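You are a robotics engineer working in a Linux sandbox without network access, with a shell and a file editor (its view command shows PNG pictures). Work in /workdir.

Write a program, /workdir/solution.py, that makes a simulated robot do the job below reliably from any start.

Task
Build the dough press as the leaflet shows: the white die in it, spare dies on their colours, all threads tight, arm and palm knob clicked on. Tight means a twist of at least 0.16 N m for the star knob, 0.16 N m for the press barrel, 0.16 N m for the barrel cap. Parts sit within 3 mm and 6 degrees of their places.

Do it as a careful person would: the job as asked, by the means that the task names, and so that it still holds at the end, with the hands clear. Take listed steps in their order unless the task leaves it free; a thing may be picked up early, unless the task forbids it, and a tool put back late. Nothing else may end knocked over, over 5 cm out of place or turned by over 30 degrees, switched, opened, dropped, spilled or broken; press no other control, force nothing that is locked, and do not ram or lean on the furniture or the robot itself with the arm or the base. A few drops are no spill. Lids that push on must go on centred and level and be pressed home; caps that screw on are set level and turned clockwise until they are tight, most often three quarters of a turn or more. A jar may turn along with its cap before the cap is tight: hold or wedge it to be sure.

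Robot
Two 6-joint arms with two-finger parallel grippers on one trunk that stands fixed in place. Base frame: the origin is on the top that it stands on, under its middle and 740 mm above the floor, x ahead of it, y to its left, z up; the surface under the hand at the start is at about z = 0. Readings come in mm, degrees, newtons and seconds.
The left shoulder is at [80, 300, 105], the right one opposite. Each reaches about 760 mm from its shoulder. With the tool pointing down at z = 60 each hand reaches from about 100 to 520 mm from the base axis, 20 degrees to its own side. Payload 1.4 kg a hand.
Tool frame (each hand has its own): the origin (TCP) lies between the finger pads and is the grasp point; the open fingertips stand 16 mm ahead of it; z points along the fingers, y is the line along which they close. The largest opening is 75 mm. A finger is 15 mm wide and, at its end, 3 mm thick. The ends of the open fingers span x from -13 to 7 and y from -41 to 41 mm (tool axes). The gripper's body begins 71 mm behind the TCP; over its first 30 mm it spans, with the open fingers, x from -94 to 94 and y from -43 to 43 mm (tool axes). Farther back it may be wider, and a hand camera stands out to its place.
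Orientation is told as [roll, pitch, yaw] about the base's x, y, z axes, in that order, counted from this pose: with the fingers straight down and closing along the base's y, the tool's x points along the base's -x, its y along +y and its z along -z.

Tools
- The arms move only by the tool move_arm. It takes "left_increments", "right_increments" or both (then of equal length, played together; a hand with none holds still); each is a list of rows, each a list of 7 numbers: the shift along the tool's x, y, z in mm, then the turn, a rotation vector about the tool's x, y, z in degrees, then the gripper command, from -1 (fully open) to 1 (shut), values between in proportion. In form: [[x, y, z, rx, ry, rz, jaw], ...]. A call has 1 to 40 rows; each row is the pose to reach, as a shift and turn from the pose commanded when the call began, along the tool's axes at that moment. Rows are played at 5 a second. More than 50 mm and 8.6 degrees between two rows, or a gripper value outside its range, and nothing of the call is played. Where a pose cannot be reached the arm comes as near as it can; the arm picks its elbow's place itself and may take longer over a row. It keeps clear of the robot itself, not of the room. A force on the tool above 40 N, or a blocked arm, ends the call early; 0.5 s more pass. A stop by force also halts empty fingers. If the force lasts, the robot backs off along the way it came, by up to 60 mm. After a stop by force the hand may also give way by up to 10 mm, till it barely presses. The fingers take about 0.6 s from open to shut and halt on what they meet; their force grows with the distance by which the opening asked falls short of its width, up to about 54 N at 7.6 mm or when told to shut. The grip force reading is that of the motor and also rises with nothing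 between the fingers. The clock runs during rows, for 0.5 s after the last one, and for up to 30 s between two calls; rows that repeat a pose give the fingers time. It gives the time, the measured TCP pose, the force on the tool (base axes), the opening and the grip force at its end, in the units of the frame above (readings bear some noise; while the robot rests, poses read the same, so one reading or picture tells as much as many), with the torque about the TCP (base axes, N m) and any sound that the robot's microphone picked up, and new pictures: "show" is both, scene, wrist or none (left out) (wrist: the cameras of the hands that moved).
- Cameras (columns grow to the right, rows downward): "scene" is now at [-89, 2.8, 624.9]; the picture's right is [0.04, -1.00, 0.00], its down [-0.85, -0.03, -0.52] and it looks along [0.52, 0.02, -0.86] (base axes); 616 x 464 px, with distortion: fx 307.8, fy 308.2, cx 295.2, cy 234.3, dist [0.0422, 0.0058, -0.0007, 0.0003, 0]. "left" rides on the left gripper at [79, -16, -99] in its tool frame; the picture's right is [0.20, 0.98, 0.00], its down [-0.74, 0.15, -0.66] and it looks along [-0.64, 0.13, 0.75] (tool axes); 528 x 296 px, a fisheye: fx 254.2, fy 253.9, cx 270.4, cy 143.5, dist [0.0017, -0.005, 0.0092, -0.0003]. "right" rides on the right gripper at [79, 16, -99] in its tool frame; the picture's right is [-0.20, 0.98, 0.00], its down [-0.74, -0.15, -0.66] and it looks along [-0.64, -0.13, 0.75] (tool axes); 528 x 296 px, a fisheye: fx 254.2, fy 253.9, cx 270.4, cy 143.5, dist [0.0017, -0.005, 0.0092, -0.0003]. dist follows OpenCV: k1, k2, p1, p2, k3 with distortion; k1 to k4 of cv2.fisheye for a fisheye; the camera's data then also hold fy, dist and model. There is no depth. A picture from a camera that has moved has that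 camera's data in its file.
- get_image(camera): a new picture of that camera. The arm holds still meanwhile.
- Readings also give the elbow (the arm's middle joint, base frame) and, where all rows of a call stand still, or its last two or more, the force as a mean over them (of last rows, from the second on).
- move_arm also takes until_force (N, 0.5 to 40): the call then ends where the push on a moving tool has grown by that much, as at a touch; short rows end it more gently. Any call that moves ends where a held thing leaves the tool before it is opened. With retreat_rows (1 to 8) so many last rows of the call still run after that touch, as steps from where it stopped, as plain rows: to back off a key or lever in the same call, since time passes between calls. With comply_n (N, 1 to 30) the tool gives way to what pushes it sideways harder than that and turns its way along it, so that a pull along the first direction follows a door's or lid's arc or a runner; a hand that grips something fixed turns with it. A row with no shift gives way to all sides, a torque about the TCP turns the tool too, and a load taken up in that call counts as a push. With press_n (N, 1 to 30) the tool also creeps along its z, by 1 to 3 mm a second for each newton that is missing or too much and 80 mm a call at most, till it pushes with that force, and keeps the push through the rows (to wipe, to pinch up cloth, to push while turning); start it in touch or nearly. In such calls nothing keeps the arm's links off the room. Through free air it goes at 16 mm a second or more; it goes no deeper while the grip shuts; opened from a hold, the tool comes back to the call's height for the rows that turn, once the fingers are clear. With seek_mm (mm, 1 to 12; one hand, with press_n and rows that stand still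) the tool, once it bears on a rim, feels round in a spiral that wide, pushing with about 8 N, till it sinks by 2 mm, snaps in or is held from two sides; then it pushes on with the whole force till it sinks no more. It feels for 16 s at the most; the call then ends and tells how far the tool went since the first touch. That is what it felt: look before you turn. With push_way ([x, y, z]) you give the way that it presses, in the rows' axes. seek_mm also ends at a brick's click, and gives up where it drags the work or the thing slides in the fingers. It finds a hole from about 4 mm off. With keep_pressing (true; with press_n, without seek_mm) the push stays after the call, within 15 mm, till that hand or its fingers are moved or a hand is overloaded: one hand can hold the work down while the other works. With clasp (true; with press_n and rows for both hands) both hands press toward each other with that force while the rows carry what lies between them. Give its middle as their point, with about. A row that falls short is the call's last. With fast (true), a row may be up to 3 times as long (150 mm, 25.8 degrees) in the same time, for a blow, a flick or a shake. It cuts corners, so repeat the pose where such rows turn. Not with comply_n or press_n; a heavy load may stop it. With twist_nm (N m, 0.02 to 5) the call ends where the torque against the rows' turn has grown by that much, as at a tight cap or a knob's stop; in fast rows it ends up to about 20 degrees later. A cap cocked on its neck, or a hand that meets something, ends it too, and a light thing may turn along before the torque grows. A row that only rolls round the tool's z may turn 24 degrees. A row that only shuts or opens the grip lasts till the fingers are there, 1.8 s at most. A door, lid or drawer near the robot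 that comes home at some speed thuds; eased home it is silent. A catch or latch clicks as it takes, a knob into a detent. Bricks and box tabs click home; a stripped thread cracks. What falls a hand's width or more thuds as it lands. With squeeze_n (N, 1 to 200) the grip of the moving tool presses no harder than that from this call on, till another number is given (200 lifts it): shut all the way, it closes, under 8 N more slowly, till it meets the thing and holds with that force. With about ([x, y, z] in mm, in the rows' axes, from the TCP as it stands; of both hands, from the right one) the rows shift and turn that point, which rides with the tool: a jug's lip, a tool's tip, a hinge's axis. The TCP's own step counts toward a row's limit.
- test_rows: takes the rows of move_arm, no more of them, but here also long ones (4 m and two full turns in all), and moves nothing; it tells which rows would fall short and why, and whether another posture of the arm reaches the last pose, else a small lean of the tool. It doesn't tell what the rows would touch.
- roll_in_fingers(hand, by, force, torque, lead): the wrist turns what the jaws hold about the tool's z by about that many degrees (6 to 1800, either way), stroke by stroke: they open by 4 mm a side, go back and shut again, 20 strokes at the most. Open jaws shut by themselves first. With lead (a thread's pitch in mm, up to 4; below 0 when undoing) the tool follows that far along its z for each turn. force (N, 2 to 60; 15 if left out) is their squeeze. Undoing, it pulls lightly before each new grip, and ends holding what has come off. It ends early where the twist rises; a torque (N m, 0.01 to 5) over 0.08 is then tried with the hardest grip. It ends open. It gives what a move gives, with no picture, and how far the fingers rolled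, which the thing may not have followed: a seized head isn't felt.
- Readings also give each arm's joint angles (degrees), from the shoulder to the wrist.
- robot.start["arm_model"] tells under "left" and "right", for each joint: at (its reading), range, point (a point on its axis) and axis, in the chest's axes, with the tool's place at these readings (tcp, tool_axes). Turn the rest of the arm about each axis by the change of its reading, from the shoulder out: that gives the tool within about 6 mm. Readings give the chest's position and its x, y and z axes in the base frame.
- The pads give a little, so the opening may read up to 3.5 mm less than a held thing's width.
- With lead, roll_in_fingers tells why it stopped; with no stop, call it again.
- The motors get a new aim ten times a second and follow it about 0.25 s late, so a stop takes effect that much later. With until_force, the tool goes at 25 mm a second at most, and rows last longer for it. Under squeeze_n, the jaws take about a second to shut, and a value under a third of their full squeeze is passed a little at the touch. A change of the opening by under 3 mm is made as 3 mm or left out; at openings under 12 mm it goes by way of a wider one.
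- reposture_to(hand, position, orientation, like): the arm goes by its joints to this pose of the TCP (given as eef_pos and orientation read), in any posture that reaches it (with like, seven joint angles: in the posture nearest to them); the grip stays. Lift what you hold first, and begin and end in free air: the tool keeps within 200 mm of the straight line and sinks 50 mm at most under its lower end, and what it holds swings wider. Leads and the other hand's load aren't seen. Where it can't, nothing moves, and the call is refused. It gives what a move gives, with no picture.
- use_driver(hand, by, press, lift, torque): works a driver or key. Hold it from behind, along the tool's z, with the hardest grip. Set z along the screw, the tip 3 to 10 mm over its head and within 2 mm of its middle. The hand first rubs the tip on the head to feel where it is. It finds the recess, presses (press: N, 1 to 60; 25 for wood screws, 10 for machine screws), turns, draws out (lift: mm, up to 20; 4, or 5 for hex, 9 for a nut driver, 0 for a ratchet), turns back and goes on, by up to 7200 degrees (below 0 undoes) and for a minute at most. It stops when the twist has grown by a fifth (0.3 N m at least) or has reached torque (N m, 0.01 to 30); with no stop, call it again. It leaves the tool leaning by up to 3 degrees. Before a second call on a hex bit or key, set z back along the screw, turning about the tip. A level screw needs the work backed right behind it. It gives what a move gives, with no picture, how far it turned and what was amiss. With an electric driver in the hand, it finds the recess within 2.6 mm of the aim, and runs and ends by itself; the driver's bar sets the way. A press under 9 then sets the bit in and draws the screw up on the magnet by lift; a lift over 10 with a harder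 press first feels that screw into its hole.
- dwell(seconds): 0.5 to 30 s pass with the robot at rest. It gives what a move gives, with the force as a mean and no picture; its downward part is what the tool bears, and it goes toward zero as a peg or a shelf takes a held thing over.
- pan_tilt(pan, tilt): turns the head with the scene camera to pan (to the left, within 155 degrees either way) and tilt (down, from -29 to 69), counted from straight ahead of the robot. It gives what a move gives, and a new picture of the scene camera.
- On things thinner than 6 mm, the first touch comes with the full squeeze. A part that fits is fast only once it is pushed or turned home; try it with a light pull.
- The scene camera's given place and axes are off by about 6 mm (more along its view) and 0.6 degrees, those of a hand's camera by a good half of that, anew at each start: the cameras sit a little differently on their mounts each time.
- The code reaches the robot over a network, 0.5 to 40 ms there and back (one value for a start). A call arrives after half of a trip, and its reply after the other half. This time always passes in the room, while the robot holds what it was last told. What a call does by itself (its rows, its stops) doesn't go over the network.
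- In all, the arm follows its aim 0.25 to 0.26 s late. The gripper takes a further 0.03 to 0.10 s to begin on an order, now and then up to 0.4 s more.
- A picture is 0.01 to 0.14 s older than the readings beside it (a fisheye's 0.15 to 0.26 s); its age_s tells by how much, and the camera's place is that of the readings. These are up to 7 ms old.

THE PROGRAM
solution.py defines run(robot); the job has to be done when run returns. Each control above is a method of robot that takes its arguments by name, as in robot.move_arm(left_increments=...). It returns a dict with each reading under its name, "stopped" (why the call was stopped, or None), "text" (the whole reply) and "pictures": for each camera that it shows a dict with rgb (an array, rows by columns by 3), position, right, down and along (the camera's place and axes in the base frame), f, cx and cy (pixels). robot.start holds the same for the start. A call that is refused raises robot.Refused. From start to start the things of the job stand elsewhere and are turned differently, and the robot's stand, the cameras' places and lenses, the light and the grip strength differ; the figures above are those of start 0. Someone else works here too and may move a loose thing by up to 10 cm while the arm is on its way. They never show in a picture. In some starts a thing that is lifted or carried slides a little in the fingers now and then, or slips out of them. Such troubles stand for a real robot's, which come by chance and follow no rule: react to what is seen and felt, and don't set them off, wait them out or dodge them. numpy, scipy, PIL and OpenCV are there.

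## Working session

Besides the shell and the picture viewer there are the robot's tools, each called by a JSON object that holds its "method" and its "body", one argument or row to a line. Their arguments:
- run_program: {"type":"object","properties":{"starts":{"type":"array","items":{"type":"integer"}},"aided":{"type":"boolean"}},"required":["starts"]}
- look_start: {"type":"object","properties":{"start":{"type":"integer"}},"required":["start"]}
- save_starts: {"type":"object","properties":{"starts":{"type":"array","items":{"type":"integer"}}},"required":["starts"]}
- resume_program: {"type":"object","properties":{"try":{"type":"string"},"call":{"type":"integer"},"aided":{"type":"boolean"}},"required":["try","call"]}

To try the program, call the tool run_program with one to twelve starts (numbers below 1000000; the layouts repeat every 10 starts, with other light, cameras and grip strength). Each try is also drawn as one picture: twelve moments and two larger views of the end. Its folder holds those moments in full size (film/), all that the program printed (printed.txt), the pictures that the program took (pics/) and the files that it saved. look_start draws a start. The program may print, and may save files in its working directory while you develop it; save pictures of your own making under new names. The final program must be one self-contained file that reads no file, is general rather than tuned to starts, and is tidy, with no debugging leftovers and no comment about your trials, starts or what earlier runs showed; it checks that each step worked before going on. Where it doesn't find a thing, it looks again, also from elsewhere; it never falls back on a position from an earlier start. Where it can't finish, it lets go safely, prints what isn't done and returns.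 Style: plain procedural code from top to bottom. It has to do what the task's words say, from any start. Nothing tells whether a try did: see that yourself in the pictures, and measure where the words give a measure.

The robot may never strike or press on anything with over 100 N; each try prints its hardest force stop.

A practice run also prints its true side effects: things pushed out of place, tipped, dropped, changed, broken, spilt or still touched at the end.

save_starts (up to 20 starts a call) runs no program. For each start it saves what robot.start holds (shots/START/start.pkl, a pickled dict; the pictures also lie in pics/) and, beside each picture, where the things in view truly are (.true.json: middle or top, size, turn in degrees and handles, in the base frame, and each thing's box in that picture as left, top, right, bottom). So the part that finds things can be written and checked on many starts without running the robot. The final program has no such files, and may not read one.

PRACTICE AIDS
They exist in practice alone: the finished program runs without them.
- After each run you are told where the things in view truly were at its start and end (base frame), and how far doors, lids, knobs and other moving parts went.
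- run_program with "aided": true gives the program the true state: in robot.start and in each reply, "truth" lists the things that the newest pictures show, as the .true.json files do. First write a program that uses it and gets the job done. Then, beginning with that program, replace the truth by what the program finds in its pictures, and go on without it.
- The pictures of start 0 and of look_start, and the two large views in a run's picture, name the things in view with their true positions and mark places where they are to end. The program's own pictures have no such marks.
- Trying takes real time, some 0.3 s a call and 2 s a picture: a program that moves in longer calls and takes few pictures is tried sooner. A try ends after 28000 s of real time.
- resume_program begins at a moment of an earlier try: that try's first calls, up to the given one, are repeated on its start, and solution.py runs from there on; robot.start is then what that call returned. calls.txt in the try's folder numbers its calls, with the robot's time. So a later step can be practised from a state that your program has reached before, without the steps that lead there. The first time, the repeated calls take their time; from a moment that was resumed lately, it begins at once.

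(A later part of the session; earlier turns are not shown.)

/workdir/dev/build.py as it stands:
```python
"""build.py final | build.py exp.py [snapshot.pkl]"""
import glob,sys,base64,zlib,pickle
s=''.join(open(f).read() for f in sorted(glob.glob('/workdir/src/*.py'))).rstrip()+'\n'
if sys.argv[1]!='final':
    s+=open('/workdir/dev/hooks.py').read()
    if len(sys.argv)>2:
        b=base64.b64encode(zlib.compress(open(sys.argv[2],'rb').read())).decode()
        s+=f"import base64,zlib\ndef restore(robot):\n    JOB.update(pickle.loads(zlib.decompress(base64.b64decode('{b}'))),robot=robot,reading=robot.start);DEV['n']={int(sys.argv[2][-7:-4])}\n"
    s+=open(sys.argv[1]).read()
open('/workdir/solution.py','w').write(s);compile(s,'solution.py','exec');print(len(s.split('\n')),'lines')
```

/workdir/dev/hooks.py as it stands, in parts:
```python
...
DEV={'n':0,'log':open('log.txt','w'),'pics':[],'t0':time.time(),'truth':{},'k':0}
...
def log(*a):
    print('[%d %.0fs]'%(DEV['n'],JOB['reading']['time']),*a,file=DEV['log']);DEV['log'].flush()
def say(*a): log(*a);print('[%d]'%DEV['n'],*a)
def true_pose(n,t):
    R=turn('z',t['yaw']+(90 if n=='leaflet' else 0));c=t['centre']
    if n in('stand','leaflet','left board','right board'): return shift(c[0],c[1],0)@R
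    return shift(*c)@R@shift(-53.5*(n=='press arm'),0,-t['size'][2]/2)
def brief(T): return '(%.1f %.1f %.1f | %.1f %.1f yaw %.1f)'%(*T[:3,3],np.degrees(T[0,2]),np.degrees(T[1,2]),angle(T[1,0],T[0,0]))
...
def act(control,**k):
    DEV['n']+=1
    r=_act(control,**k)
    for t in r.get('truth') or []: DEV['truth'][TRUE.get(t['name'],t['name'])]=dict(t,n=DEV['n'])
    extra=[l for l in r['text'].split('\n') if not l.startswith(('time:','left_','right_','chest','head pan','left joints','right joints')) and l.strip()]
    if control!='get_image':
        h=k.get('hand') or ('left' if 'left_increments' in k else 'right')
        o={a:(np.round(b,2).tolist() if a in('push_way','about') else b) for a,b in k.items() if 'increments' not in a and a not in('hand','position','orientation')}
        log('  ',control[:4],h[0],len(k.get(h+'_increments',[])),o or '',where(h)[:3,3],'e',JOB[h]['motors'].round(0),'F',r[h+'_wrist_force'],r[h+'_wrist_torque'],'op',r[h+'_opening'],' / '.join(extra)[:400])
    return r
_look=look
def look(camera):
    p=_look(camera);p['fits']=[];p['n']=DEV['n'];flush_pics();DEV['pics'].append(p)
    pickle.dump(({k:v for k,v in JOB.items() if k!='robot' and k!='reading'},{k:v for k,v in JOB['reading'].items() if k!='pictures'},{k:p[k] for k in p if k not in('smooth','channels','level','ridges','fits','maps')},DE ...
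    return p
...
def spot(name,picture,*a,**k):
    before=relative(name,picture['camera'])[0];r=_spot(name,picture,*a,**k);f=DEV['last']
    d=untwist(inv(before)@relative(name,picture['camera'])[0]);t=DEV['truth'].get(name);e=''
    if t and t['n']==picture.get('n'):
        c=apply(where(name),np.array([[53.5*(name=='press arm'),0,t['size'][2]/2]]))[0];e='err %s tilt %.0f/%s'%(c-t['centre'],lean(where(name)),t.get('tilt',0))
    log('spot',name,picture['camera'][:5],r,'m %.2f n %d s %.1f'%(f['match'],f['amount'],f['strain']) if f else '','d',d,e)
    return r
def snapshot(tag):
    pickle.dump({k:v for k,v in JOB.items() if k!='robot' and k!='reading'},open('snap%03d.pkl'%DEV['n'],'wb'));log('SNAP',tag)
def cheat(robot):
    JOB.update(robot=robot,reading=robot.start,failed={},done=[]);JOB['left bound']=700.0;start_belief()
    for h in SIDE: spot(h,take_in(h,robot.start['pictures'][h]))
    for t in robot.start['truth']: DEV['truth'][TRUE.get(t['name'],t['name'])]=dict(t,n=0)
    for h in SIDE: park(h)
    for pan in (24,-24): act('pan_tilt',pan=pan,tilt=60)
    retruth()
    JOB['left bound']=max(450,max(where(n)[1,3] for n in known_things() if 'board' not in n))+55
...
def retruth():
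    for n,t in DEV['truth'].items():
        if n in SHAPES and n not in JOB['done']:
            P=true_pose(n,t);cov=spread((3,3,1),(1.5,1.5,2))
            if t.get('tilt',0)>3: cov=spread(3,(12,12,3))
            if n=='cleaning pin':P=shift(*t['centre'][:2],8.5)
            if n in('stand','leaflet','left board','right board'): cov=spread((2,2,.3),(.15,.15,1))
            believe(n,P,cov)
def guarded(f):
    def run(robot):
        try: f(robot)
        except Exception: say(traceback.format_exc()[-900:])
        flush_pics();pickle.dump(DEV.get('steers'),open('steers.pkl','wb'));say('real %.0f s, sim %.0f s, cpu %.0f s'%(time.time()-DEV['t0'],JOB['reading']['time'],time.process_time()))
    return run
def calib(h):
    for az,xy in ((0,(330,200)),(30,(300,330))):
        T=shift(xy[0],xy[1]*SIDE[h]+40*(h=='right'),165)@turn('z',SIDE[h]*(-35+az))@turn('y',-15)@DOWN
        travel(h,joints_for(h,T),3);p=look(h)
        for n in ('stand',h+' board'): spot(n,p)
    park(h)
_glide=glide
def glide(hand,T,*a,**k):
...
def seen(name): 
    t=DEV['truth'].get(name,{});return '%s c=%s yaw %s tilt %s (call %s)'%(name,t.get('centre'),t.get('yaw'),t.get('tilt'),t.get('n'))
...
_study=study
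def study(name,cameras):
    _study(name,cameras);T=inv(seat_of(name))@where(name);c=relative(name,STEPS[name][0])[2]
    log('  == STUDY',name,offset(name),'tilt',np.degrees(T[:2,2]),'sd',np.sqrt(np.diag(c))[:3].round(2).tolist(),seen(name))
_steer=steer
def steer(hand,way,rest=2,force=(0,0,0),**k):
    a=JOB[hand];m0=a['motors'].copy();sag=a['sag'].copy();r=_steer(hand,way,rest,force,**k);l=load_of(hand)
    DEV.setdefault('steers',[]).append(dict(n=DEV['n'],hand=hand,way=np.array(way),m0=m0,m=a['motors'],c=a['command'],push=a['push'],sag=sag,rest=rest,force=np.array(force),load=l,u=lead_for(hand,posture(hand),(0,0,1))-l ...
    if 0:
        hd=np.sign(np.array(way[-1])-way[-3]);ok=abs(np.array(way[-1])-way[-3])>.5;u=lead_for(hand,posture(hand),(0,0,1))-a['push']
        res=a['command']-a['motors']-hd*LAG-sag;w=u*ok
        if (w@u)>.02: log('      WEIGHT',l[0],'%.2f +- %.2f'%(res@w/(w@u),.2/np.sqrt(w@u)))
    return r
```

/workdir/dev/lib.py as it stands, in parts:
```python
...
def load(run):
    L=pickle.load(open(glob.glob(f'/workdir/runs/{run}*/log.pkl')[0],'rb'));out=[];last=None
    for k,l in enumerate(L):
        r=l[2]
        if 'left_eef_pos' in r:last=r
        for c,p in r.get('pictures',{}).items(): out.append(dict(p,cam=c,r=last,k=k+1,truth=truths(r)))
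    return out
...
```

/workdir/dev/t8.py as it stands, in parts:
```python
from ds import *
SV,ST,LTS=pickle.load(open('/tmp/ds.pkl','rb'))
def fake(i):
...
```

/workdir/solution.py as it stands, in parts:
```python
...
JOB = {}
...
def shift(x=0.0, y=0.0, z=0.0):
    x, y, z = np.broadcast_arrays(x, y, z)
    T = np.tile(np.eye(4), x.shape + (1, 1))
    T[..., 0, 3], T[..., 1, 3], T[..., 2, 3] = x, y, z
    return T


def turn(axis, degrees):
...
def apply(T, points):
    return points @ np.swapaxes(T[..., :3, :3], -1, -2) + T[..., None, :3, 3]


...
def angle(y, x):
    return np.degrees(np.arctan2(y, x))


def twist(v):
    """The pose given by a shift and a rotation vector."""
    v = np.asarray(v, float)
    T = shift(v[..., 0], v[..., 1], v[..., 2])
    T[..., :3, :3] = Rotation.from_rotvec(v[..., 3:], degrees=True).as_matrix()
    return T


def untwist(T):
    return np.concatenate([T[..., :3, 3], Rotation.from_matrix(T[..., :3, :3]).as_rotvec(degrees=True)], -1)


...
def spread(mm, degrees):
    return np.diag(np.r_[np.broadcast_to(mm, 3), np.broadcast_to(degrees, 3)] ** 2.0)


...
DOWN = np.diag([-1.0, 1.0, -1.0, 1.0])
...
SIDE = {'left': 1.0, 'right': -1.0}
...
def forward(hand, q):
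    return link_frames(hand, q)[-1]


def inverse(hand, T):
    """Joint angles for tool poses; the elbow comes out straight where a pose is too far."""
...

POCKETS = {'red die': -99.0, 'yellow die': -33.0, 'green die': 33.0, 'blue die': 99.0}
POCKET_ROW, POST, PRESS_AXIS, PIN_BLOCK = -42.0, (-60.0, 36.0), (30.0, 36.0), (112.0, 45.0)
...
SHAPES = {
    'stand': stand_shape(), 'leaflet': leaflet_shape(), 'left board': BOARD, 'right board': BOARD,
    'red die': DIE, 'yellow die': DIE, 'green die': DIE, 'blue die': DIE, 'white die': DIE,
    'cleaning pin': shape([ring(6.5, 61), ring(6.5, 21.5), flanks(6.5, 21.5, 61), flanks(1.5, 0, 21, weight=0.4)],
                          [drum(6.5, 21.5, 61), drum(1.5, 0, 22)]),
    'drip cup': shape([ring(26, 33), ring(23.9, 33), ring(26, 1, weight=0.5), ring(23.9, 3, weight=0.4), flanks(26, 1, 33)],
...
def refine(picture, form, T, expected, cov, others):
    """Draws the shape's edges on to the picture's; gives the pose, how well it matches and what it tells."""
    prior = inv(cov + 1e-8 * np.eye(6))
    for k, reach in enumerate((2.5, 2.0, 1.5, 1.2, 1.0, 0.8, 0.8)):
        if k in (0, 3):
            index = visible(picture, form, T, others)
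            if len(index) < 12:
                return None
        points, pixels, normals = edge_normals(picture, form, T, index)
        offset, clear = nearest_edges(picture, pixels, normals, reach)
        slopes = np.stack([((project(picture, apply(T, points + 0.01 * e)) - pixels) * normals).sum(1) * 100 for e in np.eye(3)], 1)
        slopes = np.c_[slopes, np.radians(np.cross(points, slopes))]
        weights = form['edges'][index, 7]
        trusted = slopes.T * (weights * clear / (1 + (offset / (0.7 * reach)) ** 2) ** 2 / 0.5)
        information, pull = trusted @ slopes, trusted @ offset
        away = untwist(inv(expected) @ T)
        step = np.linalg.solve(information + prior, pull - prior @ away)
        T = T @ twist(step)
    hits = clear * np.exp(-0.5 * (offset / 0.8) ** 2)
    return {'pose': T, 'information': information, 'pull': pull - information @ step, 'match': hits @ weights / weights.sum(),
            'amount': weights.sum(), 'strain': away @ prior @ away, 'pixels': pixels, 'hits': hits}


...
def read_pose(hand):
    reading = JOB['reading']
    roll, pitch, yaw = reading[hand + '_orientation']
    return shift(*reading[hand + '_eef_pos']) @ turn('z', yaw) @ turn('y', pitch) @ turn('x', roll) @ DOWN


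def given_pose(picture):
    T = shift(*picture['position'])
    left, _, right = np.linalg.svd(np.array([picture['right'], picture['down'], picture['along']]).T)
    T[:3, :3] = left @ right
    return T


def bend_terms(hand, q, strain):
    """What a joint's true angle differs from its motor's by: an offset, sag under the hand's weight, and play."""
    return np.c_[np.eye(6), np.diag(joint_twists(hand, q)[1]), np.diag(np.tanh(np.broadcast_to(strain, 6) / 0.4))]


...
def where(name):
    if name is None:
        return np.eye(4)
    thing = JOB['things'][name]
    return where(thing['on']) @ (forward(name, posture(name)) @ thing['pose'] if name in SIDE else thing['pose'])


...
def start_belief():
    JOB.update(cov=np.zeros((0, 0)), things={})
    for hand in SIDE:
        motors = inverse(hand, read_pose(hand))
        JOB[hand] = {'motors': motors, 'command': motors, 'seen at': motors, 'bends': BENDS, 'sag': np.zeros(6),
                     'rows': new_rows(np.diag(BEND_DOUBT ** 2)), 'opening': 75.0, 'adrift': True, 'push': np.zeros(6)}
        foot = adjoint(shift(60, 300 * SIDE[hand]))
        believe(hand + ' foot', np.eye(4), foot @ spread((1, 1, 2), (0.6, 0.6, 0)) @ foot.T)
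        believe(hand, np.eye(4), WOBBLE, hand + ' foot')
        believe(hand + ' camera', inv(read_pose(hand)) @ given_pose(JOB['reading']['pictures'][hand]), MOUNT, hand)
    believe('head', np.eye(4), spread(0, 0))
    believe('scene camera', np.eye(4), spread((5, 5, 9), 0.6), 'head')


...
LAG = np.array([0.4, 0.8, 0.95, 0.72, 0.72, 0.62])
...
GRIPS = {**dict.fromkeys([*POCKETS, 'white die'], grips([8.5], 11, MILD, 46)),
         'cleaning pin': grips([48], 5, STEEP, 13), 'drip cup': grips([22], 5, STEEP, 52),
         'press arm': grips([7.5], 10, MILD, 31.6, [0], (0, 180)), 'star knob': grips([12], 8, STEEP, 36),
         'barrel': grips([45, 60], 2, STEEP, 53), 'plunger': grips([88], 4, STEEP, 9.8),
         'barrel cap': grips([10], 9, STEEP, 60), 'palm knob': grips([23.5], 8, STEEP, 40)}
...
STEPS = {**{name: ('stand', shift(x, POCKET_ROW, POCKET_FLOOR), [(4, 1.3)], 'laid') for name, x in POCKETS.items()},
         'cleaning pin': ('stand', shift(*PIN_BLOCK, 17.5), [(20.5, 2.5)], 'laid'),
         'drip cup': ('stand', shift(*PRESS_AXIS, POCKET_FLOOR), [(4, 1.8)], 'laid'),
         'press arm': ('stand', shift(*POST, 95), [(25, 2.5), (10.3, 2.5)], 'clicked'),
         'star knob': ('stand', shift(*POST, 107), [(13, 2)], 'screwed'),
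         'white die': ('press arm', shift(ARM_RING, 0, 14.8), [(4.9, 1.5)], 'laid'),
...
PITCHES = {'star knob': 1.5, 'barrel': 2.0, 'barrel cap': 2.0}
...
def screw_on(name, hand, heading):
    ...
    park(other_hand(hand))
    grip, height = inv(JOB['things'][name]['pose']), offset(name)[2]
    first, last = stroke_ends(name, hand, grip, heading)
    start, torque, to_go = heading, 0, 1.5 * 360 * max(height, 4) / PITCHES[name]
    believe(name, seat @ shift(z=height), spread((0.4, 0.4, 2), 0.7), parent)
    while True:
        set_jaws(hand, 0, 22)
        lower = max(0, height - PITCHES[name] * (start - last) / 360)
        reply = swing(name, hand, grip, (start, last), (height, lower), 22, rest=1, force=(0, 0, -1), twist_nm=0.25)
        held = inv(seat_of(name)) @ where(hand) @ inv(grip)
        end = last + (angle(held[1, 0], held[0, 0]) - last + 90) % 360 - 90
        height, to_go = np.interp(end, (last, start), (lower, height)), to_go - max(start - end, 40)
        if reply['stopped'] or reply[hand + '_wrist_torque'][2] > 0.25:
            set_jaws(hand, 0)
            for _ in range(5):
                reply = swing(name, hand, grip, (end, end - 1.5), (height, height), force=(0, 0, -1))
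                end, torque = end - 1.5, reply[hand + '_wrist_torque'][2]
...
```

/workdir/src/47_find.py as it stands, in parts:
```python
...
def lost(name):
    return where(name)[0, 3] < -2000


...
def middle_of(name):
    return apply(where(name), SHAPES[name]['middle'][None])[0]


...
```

```bash
cd /workdir; python3 - <<'EOF'
s=open('dev/hooks.py').read()
s=s.replace('''    _study(name,cameras);T=inv''','''    r=_study(name,cameras);T=inv''').replace(""".round(2).tolist(),seen(name))
""",""".round(2).tolist(),seen(name));return r
""")
a=s.index('def cheat(robot)');b=s.index('def guarded(f)')
s=s[:a]+s[b:]
a=s.index('def calib(h)');b=s.index('_glide=glide')
s=s[:a]+s[b:]
a=s.index('    if 0:\n        hd=');s=s[:a]+'    return r\n'
s=s.replace('''_look=look
def look(camera):
    p=_look(camera);p['fits']''','''_take_in=take_in
def take_in(camera,picture):
    p=_take_in(camera,picture);p['fits']''')
s+='''def traced(name,show=lambda r:''):
    f=globals()[name]
    def g(*a,**k):
        w=[x if isinstance(x,(str,float,int)) else '.' for x in a];log('>>',name,*w)
        if name=='fit_part': snapshot(a[0])
        r=f(*a,**k);log('<<',name,*w,show(r));return r
    globals()[name]=g
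for _n in ('survey','calibrate','fold_napkin','fit_part','withdraw','put_aside','set_down','take_hold_again','check_seat','feel_in','let_go'): traced(_n)
traced('grasp',str);traced('line_up',str);traced('watch',str)
traced('plan',lambda r:(r[0],round(angle(np.hypot(r[1]['pose'][0,2],r[1]['pose'][1,2]),-r[1]['pose'][2,2])),r[1]['width'],None if r[2] is None else brief(r[2])))
_scan=scan
def scan(picture,names):
    was=[n for n in names if lost(n)];_scan(picture,names);picture['fits']=[f for f in picture.get('fits',[]) if f['match']>.5]
    def err(n):
        t=DEV['truth'].get(n);return (apply(where(n),np.array([[53.5*(n=='press arm'),0,t['size'][2]/2]]))[0]-t['centre'])[:2].round().tolist() if t else middle_of(n)
    if was: log('SCAN',picture['camera'],{n:None if lost(n) else err(n) for n in was})
def attempt(action,*a):
    try: action(*a)
    except (RuntimeError,JOB['robot'].Refused) as e:
        say('TROUBLE',a,str(e)[:300]);DEV['troubles']=DEV.get('troubles',0)+1
        if DEV['troubles']>DEV.get('most',99): raise Exception('too many troubles')
        return False
    return True
'''
open('dev/hooks.py','w').write(s)
open('dev/f1.py','w').write("DEV['most']=5\nrun=guarded(run)\n")
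EOF
cat > dev/sim.py <<'EOF'
"""dry run of solution.py (dev build) with a simple kinematic world and oracle vision (finds crashes / logic errors): sim.py layout"""
import sys,pickle,os,numpy as np
i=int(sys.argv[1]);SV,ST,LTS=pickle.load(open('/tmp/ds.pkl','rb'));L=LTS[i]
R=pickle.load(open(f'/workdir/shots/{i}/start.pkl','rb'));os.makedirs(f'/tmp/dry{i}',exist_ok=True);os.chdir(f'/tmp/dry{i}')
src=open('/workdir/solution.py').read()
G={};exec(compile(src,'solution.py','exec'),G)
for k in 'shift turn twist untwist inv norm apply forward inverse DOWN SHAPES STEPS SIDE JOB LAG spread angle lean true_pose GRIPS PITCHES Rotation'.split(): globals()[k]=G[k]
HEAD={1:-123,2:-170,3:-46,4:73,5:12,6:79,7:45,8:-66,9:120};W={}
L.setdefault('white die',dict(centre=[553,441,6],yaw=0,size=[46,46,12]));L.setdefault('green die',dict(centre=[521,532,6],yaw=0,size=[46,46,12]));L.setdefault('leaflet',dict(centre=[560,100,0],yaw=-90))
for n,t in L.items():
    if n in SHAPES:
        P=true_pose(n,t)
        if n=='cleaning pin':P=shift(*t['centre'][:2],8.5)
        if n=='barrel' and t.get('tilt',0)>45:P=shift(*t['centre'])@turn('z',HEAD[i])@turn('y',93)@shift(z=-42.5)
        W[n]=P
seat=lambda n:W[STEPS[n][0]]@STEPS[n][1]
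class Robot:
    class Refused(Exception): pass
    def __init__(s):
        s.r=dict(R);s.start=dict(R);s.T={};s.q={};s.held={};s.left={};s.cam={};s.eye=G['given_pose'](R['pictures']['scene']);s.sp=R['pictures']['scene'];s.text=''
        for h in SIDE:
            a,b,c=R[h+'_orientation'];s.T[h]=shift(*R[h+'_eef_pos'])@turn('z',c)@turn('y',b)@turn('x',a)@DOWN;s.q[h]=inverse(h,s.T[h]);s.cam[h]=inv(s.T[h])@G['given_pose'](R['pictures'][h])
    def tool(s,h): return forward(h,s.q[h]+G['bend_terms'](h,s.q[h],inverse(h,s.T[h])-s.q[h])@G['BENDS'])
    def out(s,stopped=None,**k):
        for h in s.T: T=forward(h,s.q[h]);s.r[h+'_eef_pos']=T[:3,3].tolist();s.r[h+'_orientation']=Rotation.from_matrix((T@DOWN)[:3,:3]).as_euler('xyz',degrees=True).tolist()
        s.r.pop('pictures',0);t=s.text;s.text='';return dict(s.r,text=t,stopped=stopped,truth=[],**k)
    def move_arm(s,**k):
        stop=None
        for h in s.T:
            if h+'_increments' in k:
                w=np.array(k[h+'_increments']);T0=s.T[h];s.r['time']+=.2*len(w)+.5;s.r[h+'_wrist_torque']=[0,0,0.05]
                st=untwist(inv(twist(np.r_[np.zeros((1,6)),w[:-1,:6]]))@twist(w[:,:6]));lim=3 if k.get('fast') else 1
                if norm(st[:,:3],axis=1).max()>50*lim or norm(st[:,3:],axis=1).max()>8.6*lim or abs(w[:,6]).max()>1: raise s.Refused('rows too long')
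                for row in w:
                    s.T[h]=T0@twist(row[:6]);c=inverse(h,s.T[h]);before=s.tool(h);q0=s.q[h]
                    if h in s.held: c=c-G['lead_for'](h,s.q[h],0)
                    s.q[h]=np.clip(s.q[h],c-LAG,c+LAG)
                    if h in s.held:
                        n,g=s.held[h];d=inv(seat(n))@s.tool(h)@g;floor=0
                        if norm(d[:2,3])<12 and d[2,3]<30 and n in PITCHES:
                            s.left.setdefault(n,5.9);e=inv(before)@s.tool(h);r=angle(*(s.tool(h)@inv(before))[1::-1,0]);s.left[n]=s.left[n]+min(r,0)*PITCHES[n]/360;floor=max(s.left[n],0)
                            if s.left[n]<0:
                                s.r[h+'_wrist_torque']=[0,0,.5]
                                if 'twist_nm' in k: stop='the torque grew'
                        if norm(d[:2,3])<(40 if d[2,3]<0 else 12) and d[2,3]<floor and d[2,3]>-80 and (n,'near') in s.left:
                            if d[2,3]<-8 and STEPS[n][3]=='clicked': s.text='heard: snap'
                            s.q[h]=s.q[h]+inverse(h,seat(n)@shift(z=floor)@inv(shift(*d[:3,3]))@d@inv(g))-inverse(h,s.tool(h))
                        if norm(d[:2,3])<5 and d[2,3]<20: s.left[n,'near']=1
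                        W[n]=s.tool(h)@g
                        if stop: s.T[h]=forward(h,s.q[h]);break
                o=(1-w[-1,6])*37.5
                if o<1 and h not in s.held:
                    T=s.tool(h);c=[(norm(apply(inv(T)@W[n],np.array([g['pose']@[0,0,g['depth'],1]])[:,:3])[0]-(0,0,g['depth'])),n,g['width']) for n in GRIPS for g in GRIPS[n]];d,n,wd=min(c)
                    if d<8: s.held[h]=(n,inv(T)@W[n]);s.r[h+'_opening']=wd-1
                    else: s.r[h+'_opening']=0
                elif o>1:
                    s.r[h+'_opening']=o
                    if h in s.held:
                        n,g=s.held.pop(h);d=inv(seat(n))@W[n];yaw=turn('z',angle(d[1,0],d[0,0]))
                        if norm(d[:2,3])<3: W[n]=seat(n)@yaw@shift(z=max(0,s.left.get(n,0)))
                        else: W[n]=shift(*W[n][:2,3],G['support'](*W[n][:2,3])[0])@turn('z',angle(W[n][1,0],W[n][0,0]))
        return s.out(stop)
    def reposture_to(s,hand,**k): s.T[hand]=forward(hand,s.q[hand]);s.r['time']+=1;return s.out()
    def pan_tilt(s,**k): s.r['time']+=1;return s.out(pictures={'scene':s.sp})
    def get_image(s,camera): return {'pictures':{camera:R['pictures'][camera]},'text':'','stopped':None}
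rb=Robot()
def eye(c): return rb.eye if c=='scene camera' else rb.tool(c.split()[0])@rb.cam[c.split()[0]]
def match(name,picture,leeway):
    c=picture['camera'];T,_,cov=G['relative'](name,c);form=G['form_of'](name)
    if name in SIDE: true=inv(rb.cam[name])
    else: true=inv(eye(c))@W[name]
    if len(G['visible'](picture,form,T,[]))<12: return None
    I=np.diag([9,9,9,4,4,4.]);d=untwist(inv(T)@true)
    if name in STEPS and name!='press arm': true=true@turn('z',-angle(*(inv(T)@true)[1::-1,0]));I[5,5]=0;d=untwist(inv(T)@true)
    st=d@inv(2*cov+leeway+spread(.7,.5))@d
    return {'pose':true,'information':I,'pull':np.zeros(6),'match':.9 if st<20 else .2,'amount':50,'strain':st,'pixels':np.zeros((1,2)),'hits':np.ones(1)}
def scan(picture,names):
    for n in names:
        if G['lost'](n) and n in W: G['believe'](n,W[n],spread((50,50,.5),(1,1,10)));G['learn'](n,picture['camera'],inv(eye(picture['camera']))@W[n],np.eye(6)/4)
    if not G['lost']('cleaning pin') and G['lost']('holder'): G['believe']('holder',shift(*W['cleaning pin'][:2,3]),spread(0,0))
G['_match']=match;G['_scan']=scan;G['chart']=lambda p:JOB.update(walls=np.array([640,820 if i==2 else 690.]));G['flush_pics']=lambda:G['DEV'].update(pics=[])
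G['run'](rb)
print({n:(inv(seat(n))@W[n])[:3,3].round(1).tolist() for n in STEPS if norm((inv(seat(n))@W[n])[:3,3])>.5})
EOF
python3 dev/build.py dev/f1.py; export OMP_NUM_THREADS=1; time python3 dev/sim.py 0
```

```text
1928 lines
[180] hand, grip):
       ~~~~~^^^^^^^^^^^^^^^^^^
  File "solution.py", line 1908, in g
    r=f(*a,**k);log('<<',name,*w,show(r));return r
  File "solution.py", line 1476, in grasp
    if not spot(name, picture):
           ~~~~^^^^^^^^^^^^^^^
  File "solution.py", line 1865, in spot
    before=relative(name,picture['camera'])[0];r=_spot(name,picture,*a,**k);f=DEV['last']
                                                 ~~~~~^^^^^^^^^^^^^^^^^^^^^
  File "solution.py", line 655, in spot
    found = match(name, picture, leeway)
  File "solution.py", line 1860, in match
    f=_match(name,picture,*a,**k);DEV['last']=f
  File "/workdir/dev/sim.py", line 75, in match
    st=d@inv(2*cov+leeway+spread(.7,.5))@d
       ~~~~~~~~~~~~~~~~~~~~~~~~~~~~~~~~~^~
ValueError: matmul: Input operand 1 has a mismatch in its core dimension 0, with gufunc signature (n?,k),(k,m?)->(n?,m?) (size 1 is different from 6)

[180] real 25 s, sim 234 s, cpu 26 s
{'press arm': [[0.0, 0.0, 0.0, 1.0]], 'star knob': [472.3, 137.7, -106.5], 'white die': [[0.0, 0.0, 0.0, 1.0]], 'barrel': [[0.0, 0.0, 0.0, 1.0]], 'plunger': [103.7, 136.1, -14.4], 'barrel cap': [71.2, 287.7, -81.5], 'palm knob': [-111.1, 51.6, -101.5]}
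real	0m25.688s
user	0m25.355s
sys	0m0.328s
```

```bash
cd /workdir; sed -i "s/G\['support'\](\*W\[n\]\[:2,3\])\[0\])/G['support'](*W[n][:2,3])[0][0])/" dev/sim.py; export OMP_NUM_THREADS=1; time (python3 dev/sim.py 0 > /tmp/a.txt 2>&1 & python3 dev/sim.py 1 > /tmp/b.txt 2>&1; wait); cat /tmp/a.txt /tmp/b.txt
```

```text
[312] TROUBLE ('white die',) found no grip for the white die
[453] TROUBLE ('plunger',) the plunger is not in its place
[461] TROUBLE ('plunger',) found no grip for the plunger
[463] TROUBLE ('plunger',) found no grip for the plunger
[465] TROUBLE ('plunger',) found no grip for the plunger
[467] TROUBLE ('plunger',) found no grip for the plunger
[467] rip, place = plan(name)
                        ~~~~^^^^^^
  File "solution.py", line 1908, in g
    r=f(*a,**k);log('<<',name,*w,show(r));return r
  File "solution.py", line 1336, in plan
    raise RuntimeError('found no grip for the %s' % name)
RuntimeError: found no grip for the plunger

During handling of the above exception, another exception occurred:

Traceback (most recent call last):
  File "solution.py", line 1875, in run
    try: f(robot)
         ~^^^^^^^
  File "solution.py", line 1813, in run
    going = persist(fit_part, to_do[0])
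  File "solution.py", line 1786, in persist
    if attempt(action, *arguments):
       ~~~~~~~^^^^^^^^^^^^^^^^^^^^
  File "solution.py", line 1923, in attempt
    if DEV['troubles']>DEV.get('most',99): raise Exception('too many troubles')
                                           ^^^^^^^^^^^^^^^^^^^^^^^^^^^^^^^^^^^^
Exception: too many troubles

[467] real 49 s, sim 637 s, cpu 49 s
{'plunger': [-0.7, 3.9, -121.8], 'barrel cap': [325.8, 353.9, -180.4], 'palm knob': [-39.6, -224.8, -93.0]}
[434] TROUBLE ('plunger',) the plunger is not in its place
[442] TROUBLE ('plunger',) found no grip for the plunger
[444] TROUBLE ('plunger',) found no grip for the plunger
[446] TROUBLE ('plunger',) found no grip for the plunger
[448] TROUBLE ('plunger',) found no grip for the plunger
not done: plunger, barrel cap, palm knob
[451] real 52 s, sim 614 s, cpu 52 s
{'plunger': [2.9, -1.6, -121.8], 'barrel cap': [-450.5, 103.9, -180.4], 'palm knob': [-33.8, -204.9, -101.0]}
real	0m52.780s
user	1m40.024s
sys	0m1.006s
```

```bash
cd /tmp/dry0; grep -n "SNAP\|TROUBLE\|<< plan" log.txt; awk '/SNAP plunger/{f=1} f' log.txt | cut -c1-200 | grep -v spot | head -70
```

```text
43:[16 25s] SNAP red die
46:[17 28s] << plan red die ('left', 0, 46, None)
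100:[40 54s] SNAP yellow die
103:[41 58s] << plan yellow die ('left', 10, 46, None)
158:[65 86s] SNAP green die
161:[66 89s] << plan green die ('left', 0, 46, None)
216:[90 117s] SNAP blue die
219:[91 120s] << plan blue die ('left', 10, 46, None)
274:[115 148s] SNAP cleaning pin
277:[116 151s] << plan cleaning pin ('left', 10, 13, None)
330:[139 179s] SNAP drip cup
333:[140 182s] << plan drip cup ('left', 0, 52, None)
388:[164 209s] SNAP press arm
391:[165 212s] << plan press arm ('right', 0, 66, '(348.8 -153.6 8.0 | 0.0 0.0 yaw -120.0)')
412:[178 232s] << plan press arm ('right', 0, 66, '(344.4 -197.2 8.0 | 0.0 0.0 yaw -150.0)')
432:[190 247s] << plan press arm ('right', 30, 31.6, None)
505:[221 278s] SNAP star knob
508:[222 282s] << plan star knob ('right', 30, 36, None)
661:[311 427s] SNAP white die
664:[312 429s] TROUBLE ('white die',) found no grip for the white die
680:[318 438s] SNAP white die
682:[318 438s] << plan white die ('left', 10, 46, None)
744:[341 463s] SNAP barrel
746:[341 463s] << plan barrel ('right', 10, 53, '(334.0 -164.0 8.0 | 0.0 0.0 yaw 0.0)')
767:[354 482s] << plan barrel ('right', 30, 53, None)
911:[428 593s] SNAP plunger
914:[429 595s] << plan plunger ('left', 40, 9.8, None)
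986:[453 622s] TROUBLE ('plunger',) the plunger is not in its place
1004:[461 631s] SNAP plunger
1006:[461 631s] TROUBLE ('plunger',) found no grip for the plunger
1018:[463 633s] SNAP plunger
1020:[463 633s] TROUBLE ('plunger',) found no grip for the plunger
1032:[465 635s] SNAP plunger
1034:[465 635s] TROUBLE ('plunger',) found no grip for the plunger
1046:[467 637s] SNAP plunger
1048:[467 637s] TROUBLE ('plunger',) found no grip for the plunger
[428 593s] SNAP plunger
[429 595s]    move r 11 {'fast': True} [ 352.8 -301.8  514.5] e [ -0. -35.  95.  15.  90.  -0.] F [1.0, 1.1, -0.8] [0, 0, 0.05] op 73.0 
[429 595s] >> plan plunger
[429 595s] << plan plunger ('left', 40, 9.8, None)
[429 595s] >> grasp plunger left .
[430 598s]    move l 11 {'fast': True} [ 159.6 -223.1  137.1] e [ 76.  35.  60.  48.  72. -22.] F [-0.7, 0.4, 0.4] [0, 0, 0.05] op 75.0 
[432 599s]    move l 2 {'fast': False} [ 157.8 -230.1  129.8] e [ 76.  37.  59.  47.  72. -22.] F [-0.7, 0.4, 0.4] [0, 0, 0.05] op 29.799999999999997 
[433 601s]    move l 8 {'fast': False} [ 148.3 -256.5   99.1] e [ 77.  43.  56.  43.  73. -21.] F [-0.7, 0.4, 0.4] [0, 0, 0.05] op 29.799999999999997 
[434 602s]    move l 1 {'fast': False, 'squeeze_n': 200} [ 151.4 -255.5   99.5] e [ 77.  43.  56.  43.  73. -21.] F [-0.7, 0.4, 0.4] [0, 0, 0.05] op 8.8 
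[434 602s] << grasp plunger left . True
[435 603s]    move l 5 {'fast': False} [ 151.8 -255.7  128.8] e [ 77.  44.  47.  51.  73. -21.] F [-0.7, 0.4, 0.4] [0, 0, 0.05] op 8.8 
[435 603s] >> line_up plunger left
[436 607s]    move l 15 {'fast': False} [272.8  69.7 298.5] e [47. -8. 76. 71. 89. -1.] F [-0.7, 0.4, 0.4] [0, 0, 0.05] op 8.8 
[436 607s] >> watch right . . left camera
[437 610s]    move r 13 {'fast': True} [221.  -26.5 229.2] e [ 55. -27. 117.  34.  80.  -6.] F [1.0, 1.1, -0.8] [0, 0, 0.05] op 75.0 
[437 610s] << watch right . . left camera True
[439 610s]   == STUDY plunger [ 2.4 -1.9 86.1] tilt [-0.4 -0. ] sd [0.65, 0.69, 0.44] plunger c=None yaw None tilt None (call None)
[439 610s] << line_up plunger left 70.0
[439 610s] >> feel_in plunger left 70.0 70.6 2.5
[440 612s]    move l 7 {'fast': False} [273.2  69.8 286.2] e [47. -9. 81. 68. 89. -1.] F [-0.7, 0.4, 0.4] [0, 0, 0.05] op 8.8 
[440 612s]       want [ 0.   0.  73.6] got [-0.2 -0.6 73.4] tilt [0.  0.1] f 0 lead [-0.4 -1.   0.8 -1.3  0.7 -0.6]
[442 612s]   == STUDY plunger [-0.2 -0.6 73.4] tilt [0.  0.1] sd [0.5, 0.53, 0.36] plunger c=None yaw None tilt None (call None)
[443 613s]    move l 2 {'fast': False} [273.   69.1 285.2] e [47. -9. 81. 68. 89. -1.] F [-0.7, 0.4, 0.4] [0, 0, 0.05] op 8.8 
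[443 613s]       want [-0.   0.  72.6] got [ 0.  -0.  72.6] tilt [-0.  0.] f 0 lead [-0.4 -1.   0.8 -1.3  0.7 -0.6]
[444 615s]    move l 10 {'fast': False} [272.6  69.5 277.5] e [ 47. -10.  83.  66.  89.  -1.] F [-0.7, 0.4, 0.4] [0, 0, 0.05] op 8.8 
[444 615s]       want [ 0.   0.  66.1] got [-0.8 -0.7 65. ] tilt [0.2 0.2] f [ 0.   0.  -0.3] lead [-0.4 -1.   0.8 -1.3  0.7 -0.6]
[446 615s]   == STUDY plunger [-0.9 -0.8 64.9] tilt [0.2 0.2] sd [0.43, 0.47, 0.34] plunger c=None yaw None tilt None (call None)
[446 615s] << feel_in plunger left 70.0 70.6 2.5 
[447 619s]    move l 15 {'fast': False} [273.   69.  213.1] e [ 47. -16. 104.  51.  89.  -1.] F [-0.7, 0.4, 0.4] [0, 0, 0.05] op 8.8 
[447 619s]       want [ 0.   0.  -1.5] got [0.6 0.5 0.3] tilt [-0.4 -0.3] f 0 lead [-0.4 -0.7  0.7 -1.3  0.7 -0.6]
[447 619s] >> let_go plunger left barrel .
[448 619s]    move l 1 {'fast': False, 'squeeze_n': 200} [274.5  67.4 214.2] e [ 47. -16. 104.  50.  89.  -1.] F [-0.7, 0.4, 0.4] [0, 0, 0.05] op 29.799999999999997 
[449 622s]    move l 10 {'fast': False} [250.9  94.  252.6] e [ 47. -20.  97.  61.  89.  -1.] F [-0.7, 0.4, 0.4] [0, 0, 0.05] op 29.799999999999997 
[449 622s] << let_go plunger left barrel . 
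[449 622s] >> check_seat plunger
[451 622s]   == STUDY plunger [0.6 0.5 0.3] tilt [-0.4 -0.3] sd [1.59, 1.59, 1.58] plunger c=None yaw None tilt None (call None)
[452 622s]   == STUDY plunger [0.6 0.5 0.3] tilt [-0.4 -0.3] sd [1.61, 1.62, 1.61] plunger c=None yaw None tilt None (call None)
[453 622s] SCAN scene camera {'plunger': array([277.4,  64.3,  57.5])}
[453 622s] TROUBLE ('plunger',) the plunger is not in its place
[453 622s] >> withdraw left
[454 622s]    move l 1 {'fast': False} [251.5  94.2 251.9] e [ 47. -20.  97.  61.  89.  -1.] F [-0.7, 0.4, 0.4] [0, 0, 0.05] op 29.799999999999997 
[455 623s]    move l 1 {'fast': False, 'squeeze_n': 200} [251.8  94.7 252.2] e [ 47. -20.  97.  61.  89.  -1.] F [-0.7, 0.4, 0.4] [0, 0, 0.05] op 47.8 
[455 623s] << withdraw left 
[455 623s] >> withdraw right
[456 624s]    move r 1 {'fast': False} [223.5 -27.8 229.8] e [ 55. -27. 117.  34.  80.  -6.] F [1.0, 1.1, -0.8] [0, 0, 0.05] op 75.0 
[457 625s]    move r 1 {'fast': False, 'squeeze_n': 200} [222.4 -27.3 229.5] e [ 55. -27. 117.  34.  80.  -6.] F [1.0, 1.1, -0.8] [0, 0, 0.05] op 75.0 
[457 625s] << withdraw right 
[457 625s] >> survey
[458 627s]    move l 9 {'fast': True} [355.  301.  513.3] e [  0. -35.  95.  15.  90.  -0.] F [-0.7, 0.4, 0.4] [0, 0, 0.05] op 47.8 
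[459 629s]    move r 10 {'fast': True} [ 354.6 -301.   513.2] e [  0. -35.  95.  15.  90.   0.] F [1.0, 1.1, -0.8] [0, 0, 0.05] op 75.0 
[460 630s]    pan_ r 0 {'pan': 25.0, 'tilt': 58.0} [ 355.2 -298.4  512.3] e [  0. -35.  95.  15.  90.   0.] F [1.0, 1.1, -0.8] [0, 0, 0.05] op 75.0 
[461 631s]    pan_ r 0 {'pan': 7.8930481816464475, 'tilt': 57.0} [ 355.2 -298.4  512.3] e [  0. -35.  95.  15.  90.   0.] F [1.0, 1.1, -0.8] [0, 0, 0.05] op 75.0 
[461 631s] << survey 
[461 631s] >> fit_part plunger
[461 631s] SNAP plunger
[461 631s] >> plan plunger
[461 631s] TROUBLE ('plunger',) found no grip for the plunger
[461 631s] >> withdraw left
[461 631s] << withdraw left 
[461 631s] >> withdraw right
[461 631s] << withdraw right 
[461 631s] >> survey
[462 632s]    pan_ r 0 {'pan': 25.0, 'tilt': 58.0} [ 355.2 -298.4  512.3] e [  0. -35.  95.  15.  90.   0.] F [1.0, 1.1, -0.8] [0, 0, 0.05] op 75.0 
[463 633s]    pan_ r 0 {'pan': 7.893847787180951, 'tilt': 57.0} [ 355.2 -298.4  512.3] e [  0. -35.  95.  15.  90.   0.] F [1.0, 1.1, -0.8] [0, 0, 0.05] op 75.0 
[463 633s] << survey 
[463 633s] >> fit_part plunger
[463 633s] SNAP plunger
[463 633s] >> plan plunger
[463 633s] TROUBLE ('plunger',) found no grip for the plunger
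[463 633s] >> withdraw left
```

```bash
cd /tmp/dry0; sed -n 968,986p log.txt | cut -c1-200; echo; sed -n 388,432p log.txt | cut -c1-170;  sed -n 640,666p log.txt | cut -c1-170; grep -n "swing" log.txt | head -30 | cut -c1-150
```

```text
[449 622s]    move l 10 {'fast': False} [250.9  94.  252.6] e [ 47. -20.  97.  61.  89.  -1.] F [-0.7, 0.4, 0.4] [0, 0, 0.05] op 29.799999999999997 
[449 622s] << let_go plunger left barrel . 
[449 622s] >> check_seat plunger
[450 622s] spot stand left  None  d [ 0. -0.  0.  0. -0. -0.] 
[450 622s] spot press arm left  None  d [ 0.  0.  0.  0. -0.  0.] 
[450 622s] spot barrel left  True m 0.90 n 50 s 0.0 d [ 0.1  0.1  0.1  0.  -0.  -0. ] 
[450 622s] spot plunger left  False m 0.20 n 50 s 685.2 d [ 0. -0.  0. -0.  0. -0.] 
[451 622s] spot stand right True m 0.90 n 50 s 0.0 d [-0.  0.  0. -0.  0.  0.] 
[451 622s] spot press arm right True m 0.90 n 50 s 0.0 d [-0.  0.  0. -0. -0.  0.] 
[451 622s] spot barrel right True m 0.90 n 50 s 0.0 d [ 0.  0.  0.  0. -0.  0.] 
[451 622s] spot plunger right False m 0.20 n 50 s 691.6 d [ 0.  0.  0.  0.  0. -0.] 
[451 622s]   == STUDY plunger [0.6 0.5 0.3] tilt [-0.4 -0.3] sd [1.59, 1.59, 1.58] plunger c=None yaw None tilt None (call None)
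[452 622s] spot stand scene True m 0.90 n 50 s 0.0 d [-0.  0.  0.  0.  0. -0.] 
[452 622s] spot press arm scene True m 0.90 n 50 s 0.0 d [-0.  0.  0. -0.  0. -0.] 
[452 622s] spot barrel scene True m 0.90 n 50 s 0.0 d [-0.  0. -0.  0.  0.  0.] 
[452 622s] spot plunger scene False m 0.20 n 50 s 676.1 d [ 0.  0.  0.  0. -0. -0.] 
[452 622s]   == STUDY plunger [0.6 0.5 0.3] tilt [-0.4 -0.3] sd [1.61, 1.62, 1.61] plunger c=None yaw None tilt None (call None)
[453 622s] SCAN scene camera {'plunger': array([277.4,  64.3,  57.5])}
[453 622s] TROUBLE ('plunger',) the plunger is not in its place

[164 209s] SNAP press arm
[165 212s]    move r 12 {'fast': True} [ 353.7 -300.4  513.9] e [  0. -35.  95.  15.  90.   0.] F [1.0, 1.1, -0.8] [0, 0, 0.05] op 75.0 
[165 212s] >> plan press arm
[165 212s] << plan press arm ('right', 0, 66, '(348.8 -153.6 8.0 | 0.0 0.0 yaw -120.0)')
[165 212s] >> grasp press arm right .
[166 215s]    move l 12 {'fast': True} [352.9 300.2 513.6] e [  0. -35.  95.  15.  90.  -0.] F [-0.7, 0.4, 0.4] [0, 0, 0.05] op 72.0 
[167 219s]    move r 14 {'fast': True} [ 337.8 -187.5   59.4] e [ 25.  16. 101.  62.  90. -19.] F [1.0, 1.1, -0.8] [0, 0, 0.05] op 75.0 
[168 219s] spot press arm right True m 0.90 n 50 s 0.0 d [-0.  0. -0. -0. -0.  0.] 
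[169 219s]    move r 2 {'fast': False} [ 335.5 -187.7   49. ] e [ 25.  17. 103.  61.  90. -19.] F [1.0, 1.1, -0.8] [0, 0, 0.05] op 75.0 
[170 221s]    move r 6 {'fast': False} [ 335.5 -188.5   25.4] e [ 25.  18. 106.  55.  90. -19.] F [1.0, 1.1, -0.8] [0, 0, 0.05] op 75.0 
[171 222s]    move r 1 {'fast': False, 'squeeze_n': 200} [ 335.6 -188.5   26. ] e [ 25.  18. 106.  55.  90. -19.] F [1.0, 1.1, -0.8] [0, 0, 0.05] op 65 
[171 222s] << grasp press arm right . True
[172 223s]    move r 5 {'fast': False} [ 335.3 -188.7   55.1] e [ 25.  16. 102.  62.  90. -19.] F [1.0, 1.1, -0.8] [0, 0, 0.05] op 65 
[172 223s] >> set_down press arm right .
[173 226s]    move r 11 {'fast': True} [ 304.4 -232.1   52.1] e [ 15.   8. 113.  59.  90.   5.] F [1.0, 1.1, -0.8] [0, 0, 0.05] op 65 
[174 226s] spot press arm right True m 0.90 n 50 s 0.0 d [-0.1 -0.1  0.1 -0.   0.   0.1] 
[175 227s]    move r 4 {'fast': False} [ 303.2 -231.9   30.7] e [ 15.   9. 116.  54.  90.   5.] F [1.0, 1.1, -0.8] [0, 0, 0.05] op 65 
[176 229s]    move r 7 {'fast': False} [ 303.8 -231.8   23.1] e [ 15.  10. 117.  53.  90.   5.] F [1.0, 1.1, -0.8] [0, 0, 0.05] op 65 
[176 229s] >> let_go press arm right . .
[177 230s]    move r 1 {'fast': False, 'squeeze_n': 200} [ 303.7 -231.2   23.5] e [ 15.  10. 117.  53.  90.   5.] F [1.0, 1.1, -0.8] [0, 0, 0.05] op 75.0 
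[178 232s]    move r 8 {'fast': False} [ 303.5 -231.6   57.7] e [ 15.   7. 112.  60.  90.   5.] F [1.0, 1.1, -0.8] [0, 0, 0.05] op 75.0 
[178 232s] << let_go press arm right . . 
[178 232s] << set_down press arm right . 
[178 232s] >> plan press arm
[178 232s] << plan press arm ('right', 0, 66, '(344.4 -197.2 8.0 | 0.0 0.0 yaw -150.0)')
[178 232s] >> grasp press arm right .
[179 234s]    move r 7 {'fast': False} [ 303.  -232.5   60.8] e [ 15.   7. 111.  61.  90.   5.] F [1.0, 1.1, -0.8] [0, 0, 0.05] op 75.0 
[180 234s] spot press arm right True m 0.90 n 50 s 0.0 d [-0.6 -0.5 -0.  -0.   0.  -0. ] 
[181 235s]    move r 3 {'fast': False} [ 304.5 -230.8   48.8] e [ 15.   8. 113.  58.  90.   5.] F [1.0, 1.1, -0.8] [0, 0, 0.05] op 75.0 
[182 237s]    move r 6 {'fast': False} [ 303.7 -231.3   25.4] e [ 15.  10. 117.  53.  90.   5.] F [1.0, 1.1, -0.8] [0, 0, 0.05] op 75.0 
[183 237s]    move r 1 {'fast': False, 'squeeze_n': 200} [ 303.8 -231.3   26. ] e [ 15.  10. 117.  53.  90.   5.] F [1.0, 1.1, -0.8] [0, 0, 0.05] op 65 
[183 237s] << grasp press arm right . True
[184 239s]    move r 5 {'fast': False} [ 303.4 -231.4   55.2] e [ 15.   8. 112.  60.  90.   5.] F [1.0, 1.1, -0.8] [0, 0, 0.05] op 65 
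[184 239s] >> set_down press arm right .
[185 241s]    move r 8 {'fast': True} [ 267.  -242.5   51.9] e [ 10.  -2. 123.  58.  90.  30.] F [1.0, 1.1, -0.8] [0, 0, 0.05] op 65 
[186 241s] spot press arm right True m 0.90 n 50 s 0.0 d [-0.1 -0.2  0.  -0.   0.   0.1] 
[187 242s]    move r 4 {'fast': False} [ 266.1 -243.1   30.7] e [ 10.  -0. 127.  54.  90.  30.] F [1.0, 1.1, -0.8] [0, 0, 0.05] op 65 
[188 244s]    move r 7 {'fast': False} [ 266.4 -242.3   23.1] e [ 10.   0. 128.  52.  90.  30.] F [1.0, 1.1, -0.8] [0, 0, 0.05] op 65 
[188 244s] >> let_go press arm right . .
[189 245s]    move r 1 {'fast': False, 'squeeze_n': 200} [ 266.4 -241.5   23.6] e [ 10.   0. 128.  52.  90.  30.] F [1.0, 1.1, -0.8] [0, 0, 0.05] op 75.0 
[190 247s]    move r 8 {'fast': False} [ 266.2 -242.    57.7] e [ 10.  -2. 122.  60.  90.  30.] F [1.0, 1.1, -0.8] [0, 0, 0.05] op 75.0 
[190 247s] << let_go press arm right . . 
[190 247s] << set_down press arm right . 
[190 247s] >> plan press arm
[190 247s] << plan press arm ('right', 30, 31.6, None)
[306 427s]    move l 12 {'fast': True} [226.4 242.9 172.8] e [ -7. -32. 120.  79.  50. -68.] F [-0.7, 0.4, 0.4] [0, 0, 0.05] op 75.0 
[306 427s] << watch left . . right camera True
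[307 427s] spot stand right True m 0.90 n 50 s 0.2 d [ 0.5 -0.1 -0.2  0.  -0.   0. ] 
[307 427s] spot press arm right True m 0.90 n 50 s 0.1 d [-0.1  0.  -0.1 -0.  -0.  -0. ] 
[307 427s] spot star knob right True m 0.90 n 50 s 0.0 d [-0.  -0.  -0.3 -0.  -0.   0. ] 
[308 427s] spot stand left  True m 0.90 n 50 s 0.1 d [-0.2  0.1 -0.   0.   0.   0. ] 
[308 427s] spot press arm left  True m 0.90 n 50 s 0.0 d [-0.1  0.   0.  -0.  -0.  -0. ] 
[308 427s] spot star knob left  True m 0.90 n 50 s 0.0 d [-0.   0.   0.1  0.   0.  -0. ] 
[308 427s]   == STUDY star knob [-0. -0. -0.] tilt [-0. -0.] sd [0.37, 0.33, 0.39] star knob c=None yaw None tilt None (call None)
[308 427s] >> check_seat star knob
[309 427s] spot stand left  True m 0.90 n 50 s 0.0 d [-0. -0.  0.  0.  0. -0.] 
[309 427s] spot press arm left  True m 0.90 n 50 s 0.0 d [-0.  0. -0. -0. -0. -0.] 
[309 427s] spot star knob left  True m 0.90 n 50 s 0.0 d [-0. -0.  0.  0. -0.  0.] 
[310 427s] spot stand right True m 0.90 n 50 s 0.0 d [ 0. -0. -0.  0. -0.  0.] 
[310 427s] spot press arm right True m 0.90 n 50 s 0.0 d [-0. -0. -0. -0. -0.  0.] 
[310 427s] spot star knob right True m 0.90 n 50 s 0.0 d [ 0. -0. -0. -0. -0.  0.] 
[310 427s]   == STUDY star knob [-0. -0. -0.] tilt [-0. -0.] sd [0.37, 0.32, 0.33] star knob c=None yaw None tilt None (call None)
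[310 427s] << check_seat star knob 
[310 427s] << fit_part star knob 
[311 427s] spot stand scene True m 0.90 n 50 s 0.0 d [-0.1  0.   0.   0.   0.   0. ] 
[311 427s] >> fit_part white die
[311 427s] SNAP white die
[312 429s]    move l 9 {'fast': True} [355.8 299.4 511.3] e [ -0. -35.  95.  15.  90.  -0.] F [-0.7, 0.4, 0.4] [0, 0, 0.05] op 75.0 
[312 429s] >> plan white die
[312 429s] TROUBLE ('white die',) found no grip for the white die
[312 429s] >> withdraw left
[312 429s] << withdraw left 
565:[246 316s]       swing -80 short 0.1 [0.3 1.2 4.2] h 5.7 tq [0, 0, 0.05] grip 0.1 
570:[250 324s]       swing -105 short 0.1 [-0.8  0.9  4.3] h 5.3 tq [0, 0, 0.05] grip 0.1 
575:[254 331s]       swing -105 short 0.1 [-0.9  0.7  3.9] h 4.9 tq [0, 0, 0.05] grip 0.1 
580:[258 339s]       swing -105 short 0.1 [-0.9  0.5  3.6] h 4.4 tq [0, 0, 0.05] grip 0.1 
585:[262 347s]       swing -105 short 0.1 [-0.9  0.3  3.2] h 4.0 tq [0, 0, 0.05] grip 0.1 
590:[266 355s]       swing -105 short 0.1 [-0.9  0.1  2.9] h 3.5 tq [0, 0, 0.05] grip 0.1 
595:[270 363s]       swing -105 short 0.1 [-0.9 -0.1  2.6] h 3.1 tq [0, 0, 0.05] grip 0.1 
600:[274 370s]       swing -105 short 0.1 [-0.9 -0.3  2.3] h 2.7 tq [0, 0, 0.05] grip 0.1 
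605:[278 378s]       swing -105 short 0.1 [-0.9 -0.5  1.9] h 2.2 tq [0, 0, 0.05] grip 0.1 
610:[282 386s]       swing -105 short 0.1 [-0.9 -0.7  1.6] h 1.8 tq [0, 0, 0.05] grip 0.1 
615:[286 393s]       swing -105 short 0.1 [-0.9 -0.9  1.3] h 1.4 tq [0, 0, 0.05] grip 0.1 
620:[290 401s]       swing -105 short 0.1 [-0.9 -1.1  1. ] h 0.9 tq [0, 0, 0.05] grip 0.1 
625:[294 408s]       swing -105 short 0.1 [-0.9 -1.3  0.6] h 0.5 tq [0, 0, 0.05] grip 0.1 
630:[298 416s]       swing -105 short 19.0 [ 0.9 -1.9  0.2] h 0.0 tq [0, 0, 0.5] grip 0.1 STOP
634:[301 419s]       swing -2 short 0.1 [-0.8 -1.7  0.6] h 0.1 tq [0, 0, 0.5] grip 0.1 
840:[383 514s]       swing -85 short 0.4 [2.1 1.  5.4] h 5.6 tq [0, 0, 0.05] grip 0.1 
845:[387 522s]       swing -130 short 0.0 [ 0.4 -1.1  4.8] h 4.9 tq [0, 0, 0.05] grip 0.1 
850:[391 530s]       swing -130 short 0.0 [ 0.4 -1.2  4.1] h 4.2 tq [0, 0, 0.05] grip 0.1 
855:[395 539s]       swing -130 short 0.0 [ 0.5 -1.2  3.3] h 3.4 tq [0, 0, 0.05] grip 0.1 
860:[399 547s]       swing -130 short 0.0 [ 0.5 -1.2  2.6] h 2.7 tq [0, 0, 0.05] grip 0.1 
865:[403 556s]       swing -130 short 0.0 [ 0.5 -1.2  1.9] h 2.0 tq [0, 0, 0.05] grip 0.1 
870:[407 564s]       swing -130 short 0.0 [ 0.5 -1.2  1.2] h 1.3 tq [0, 0, 0.05] grip 0.1 
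875:[411 572s]       swing -130 short 0.0 [ 0.5 -1.3  0.4] h 0.6 tq [0, 0, 0.05] grip 0.1 
880:[415 581s]       swing -130 short 57.3 [ 0.6 -1.5  0.1] h 0.0 tq [0, 0, 0.5] grip 0.1 STOP
884:[418 584s]       swing -2 short 0.1 [-0.  -1.6  0.1] h 0.2 tq [0, 0, 0.5] grip 0.1 
```

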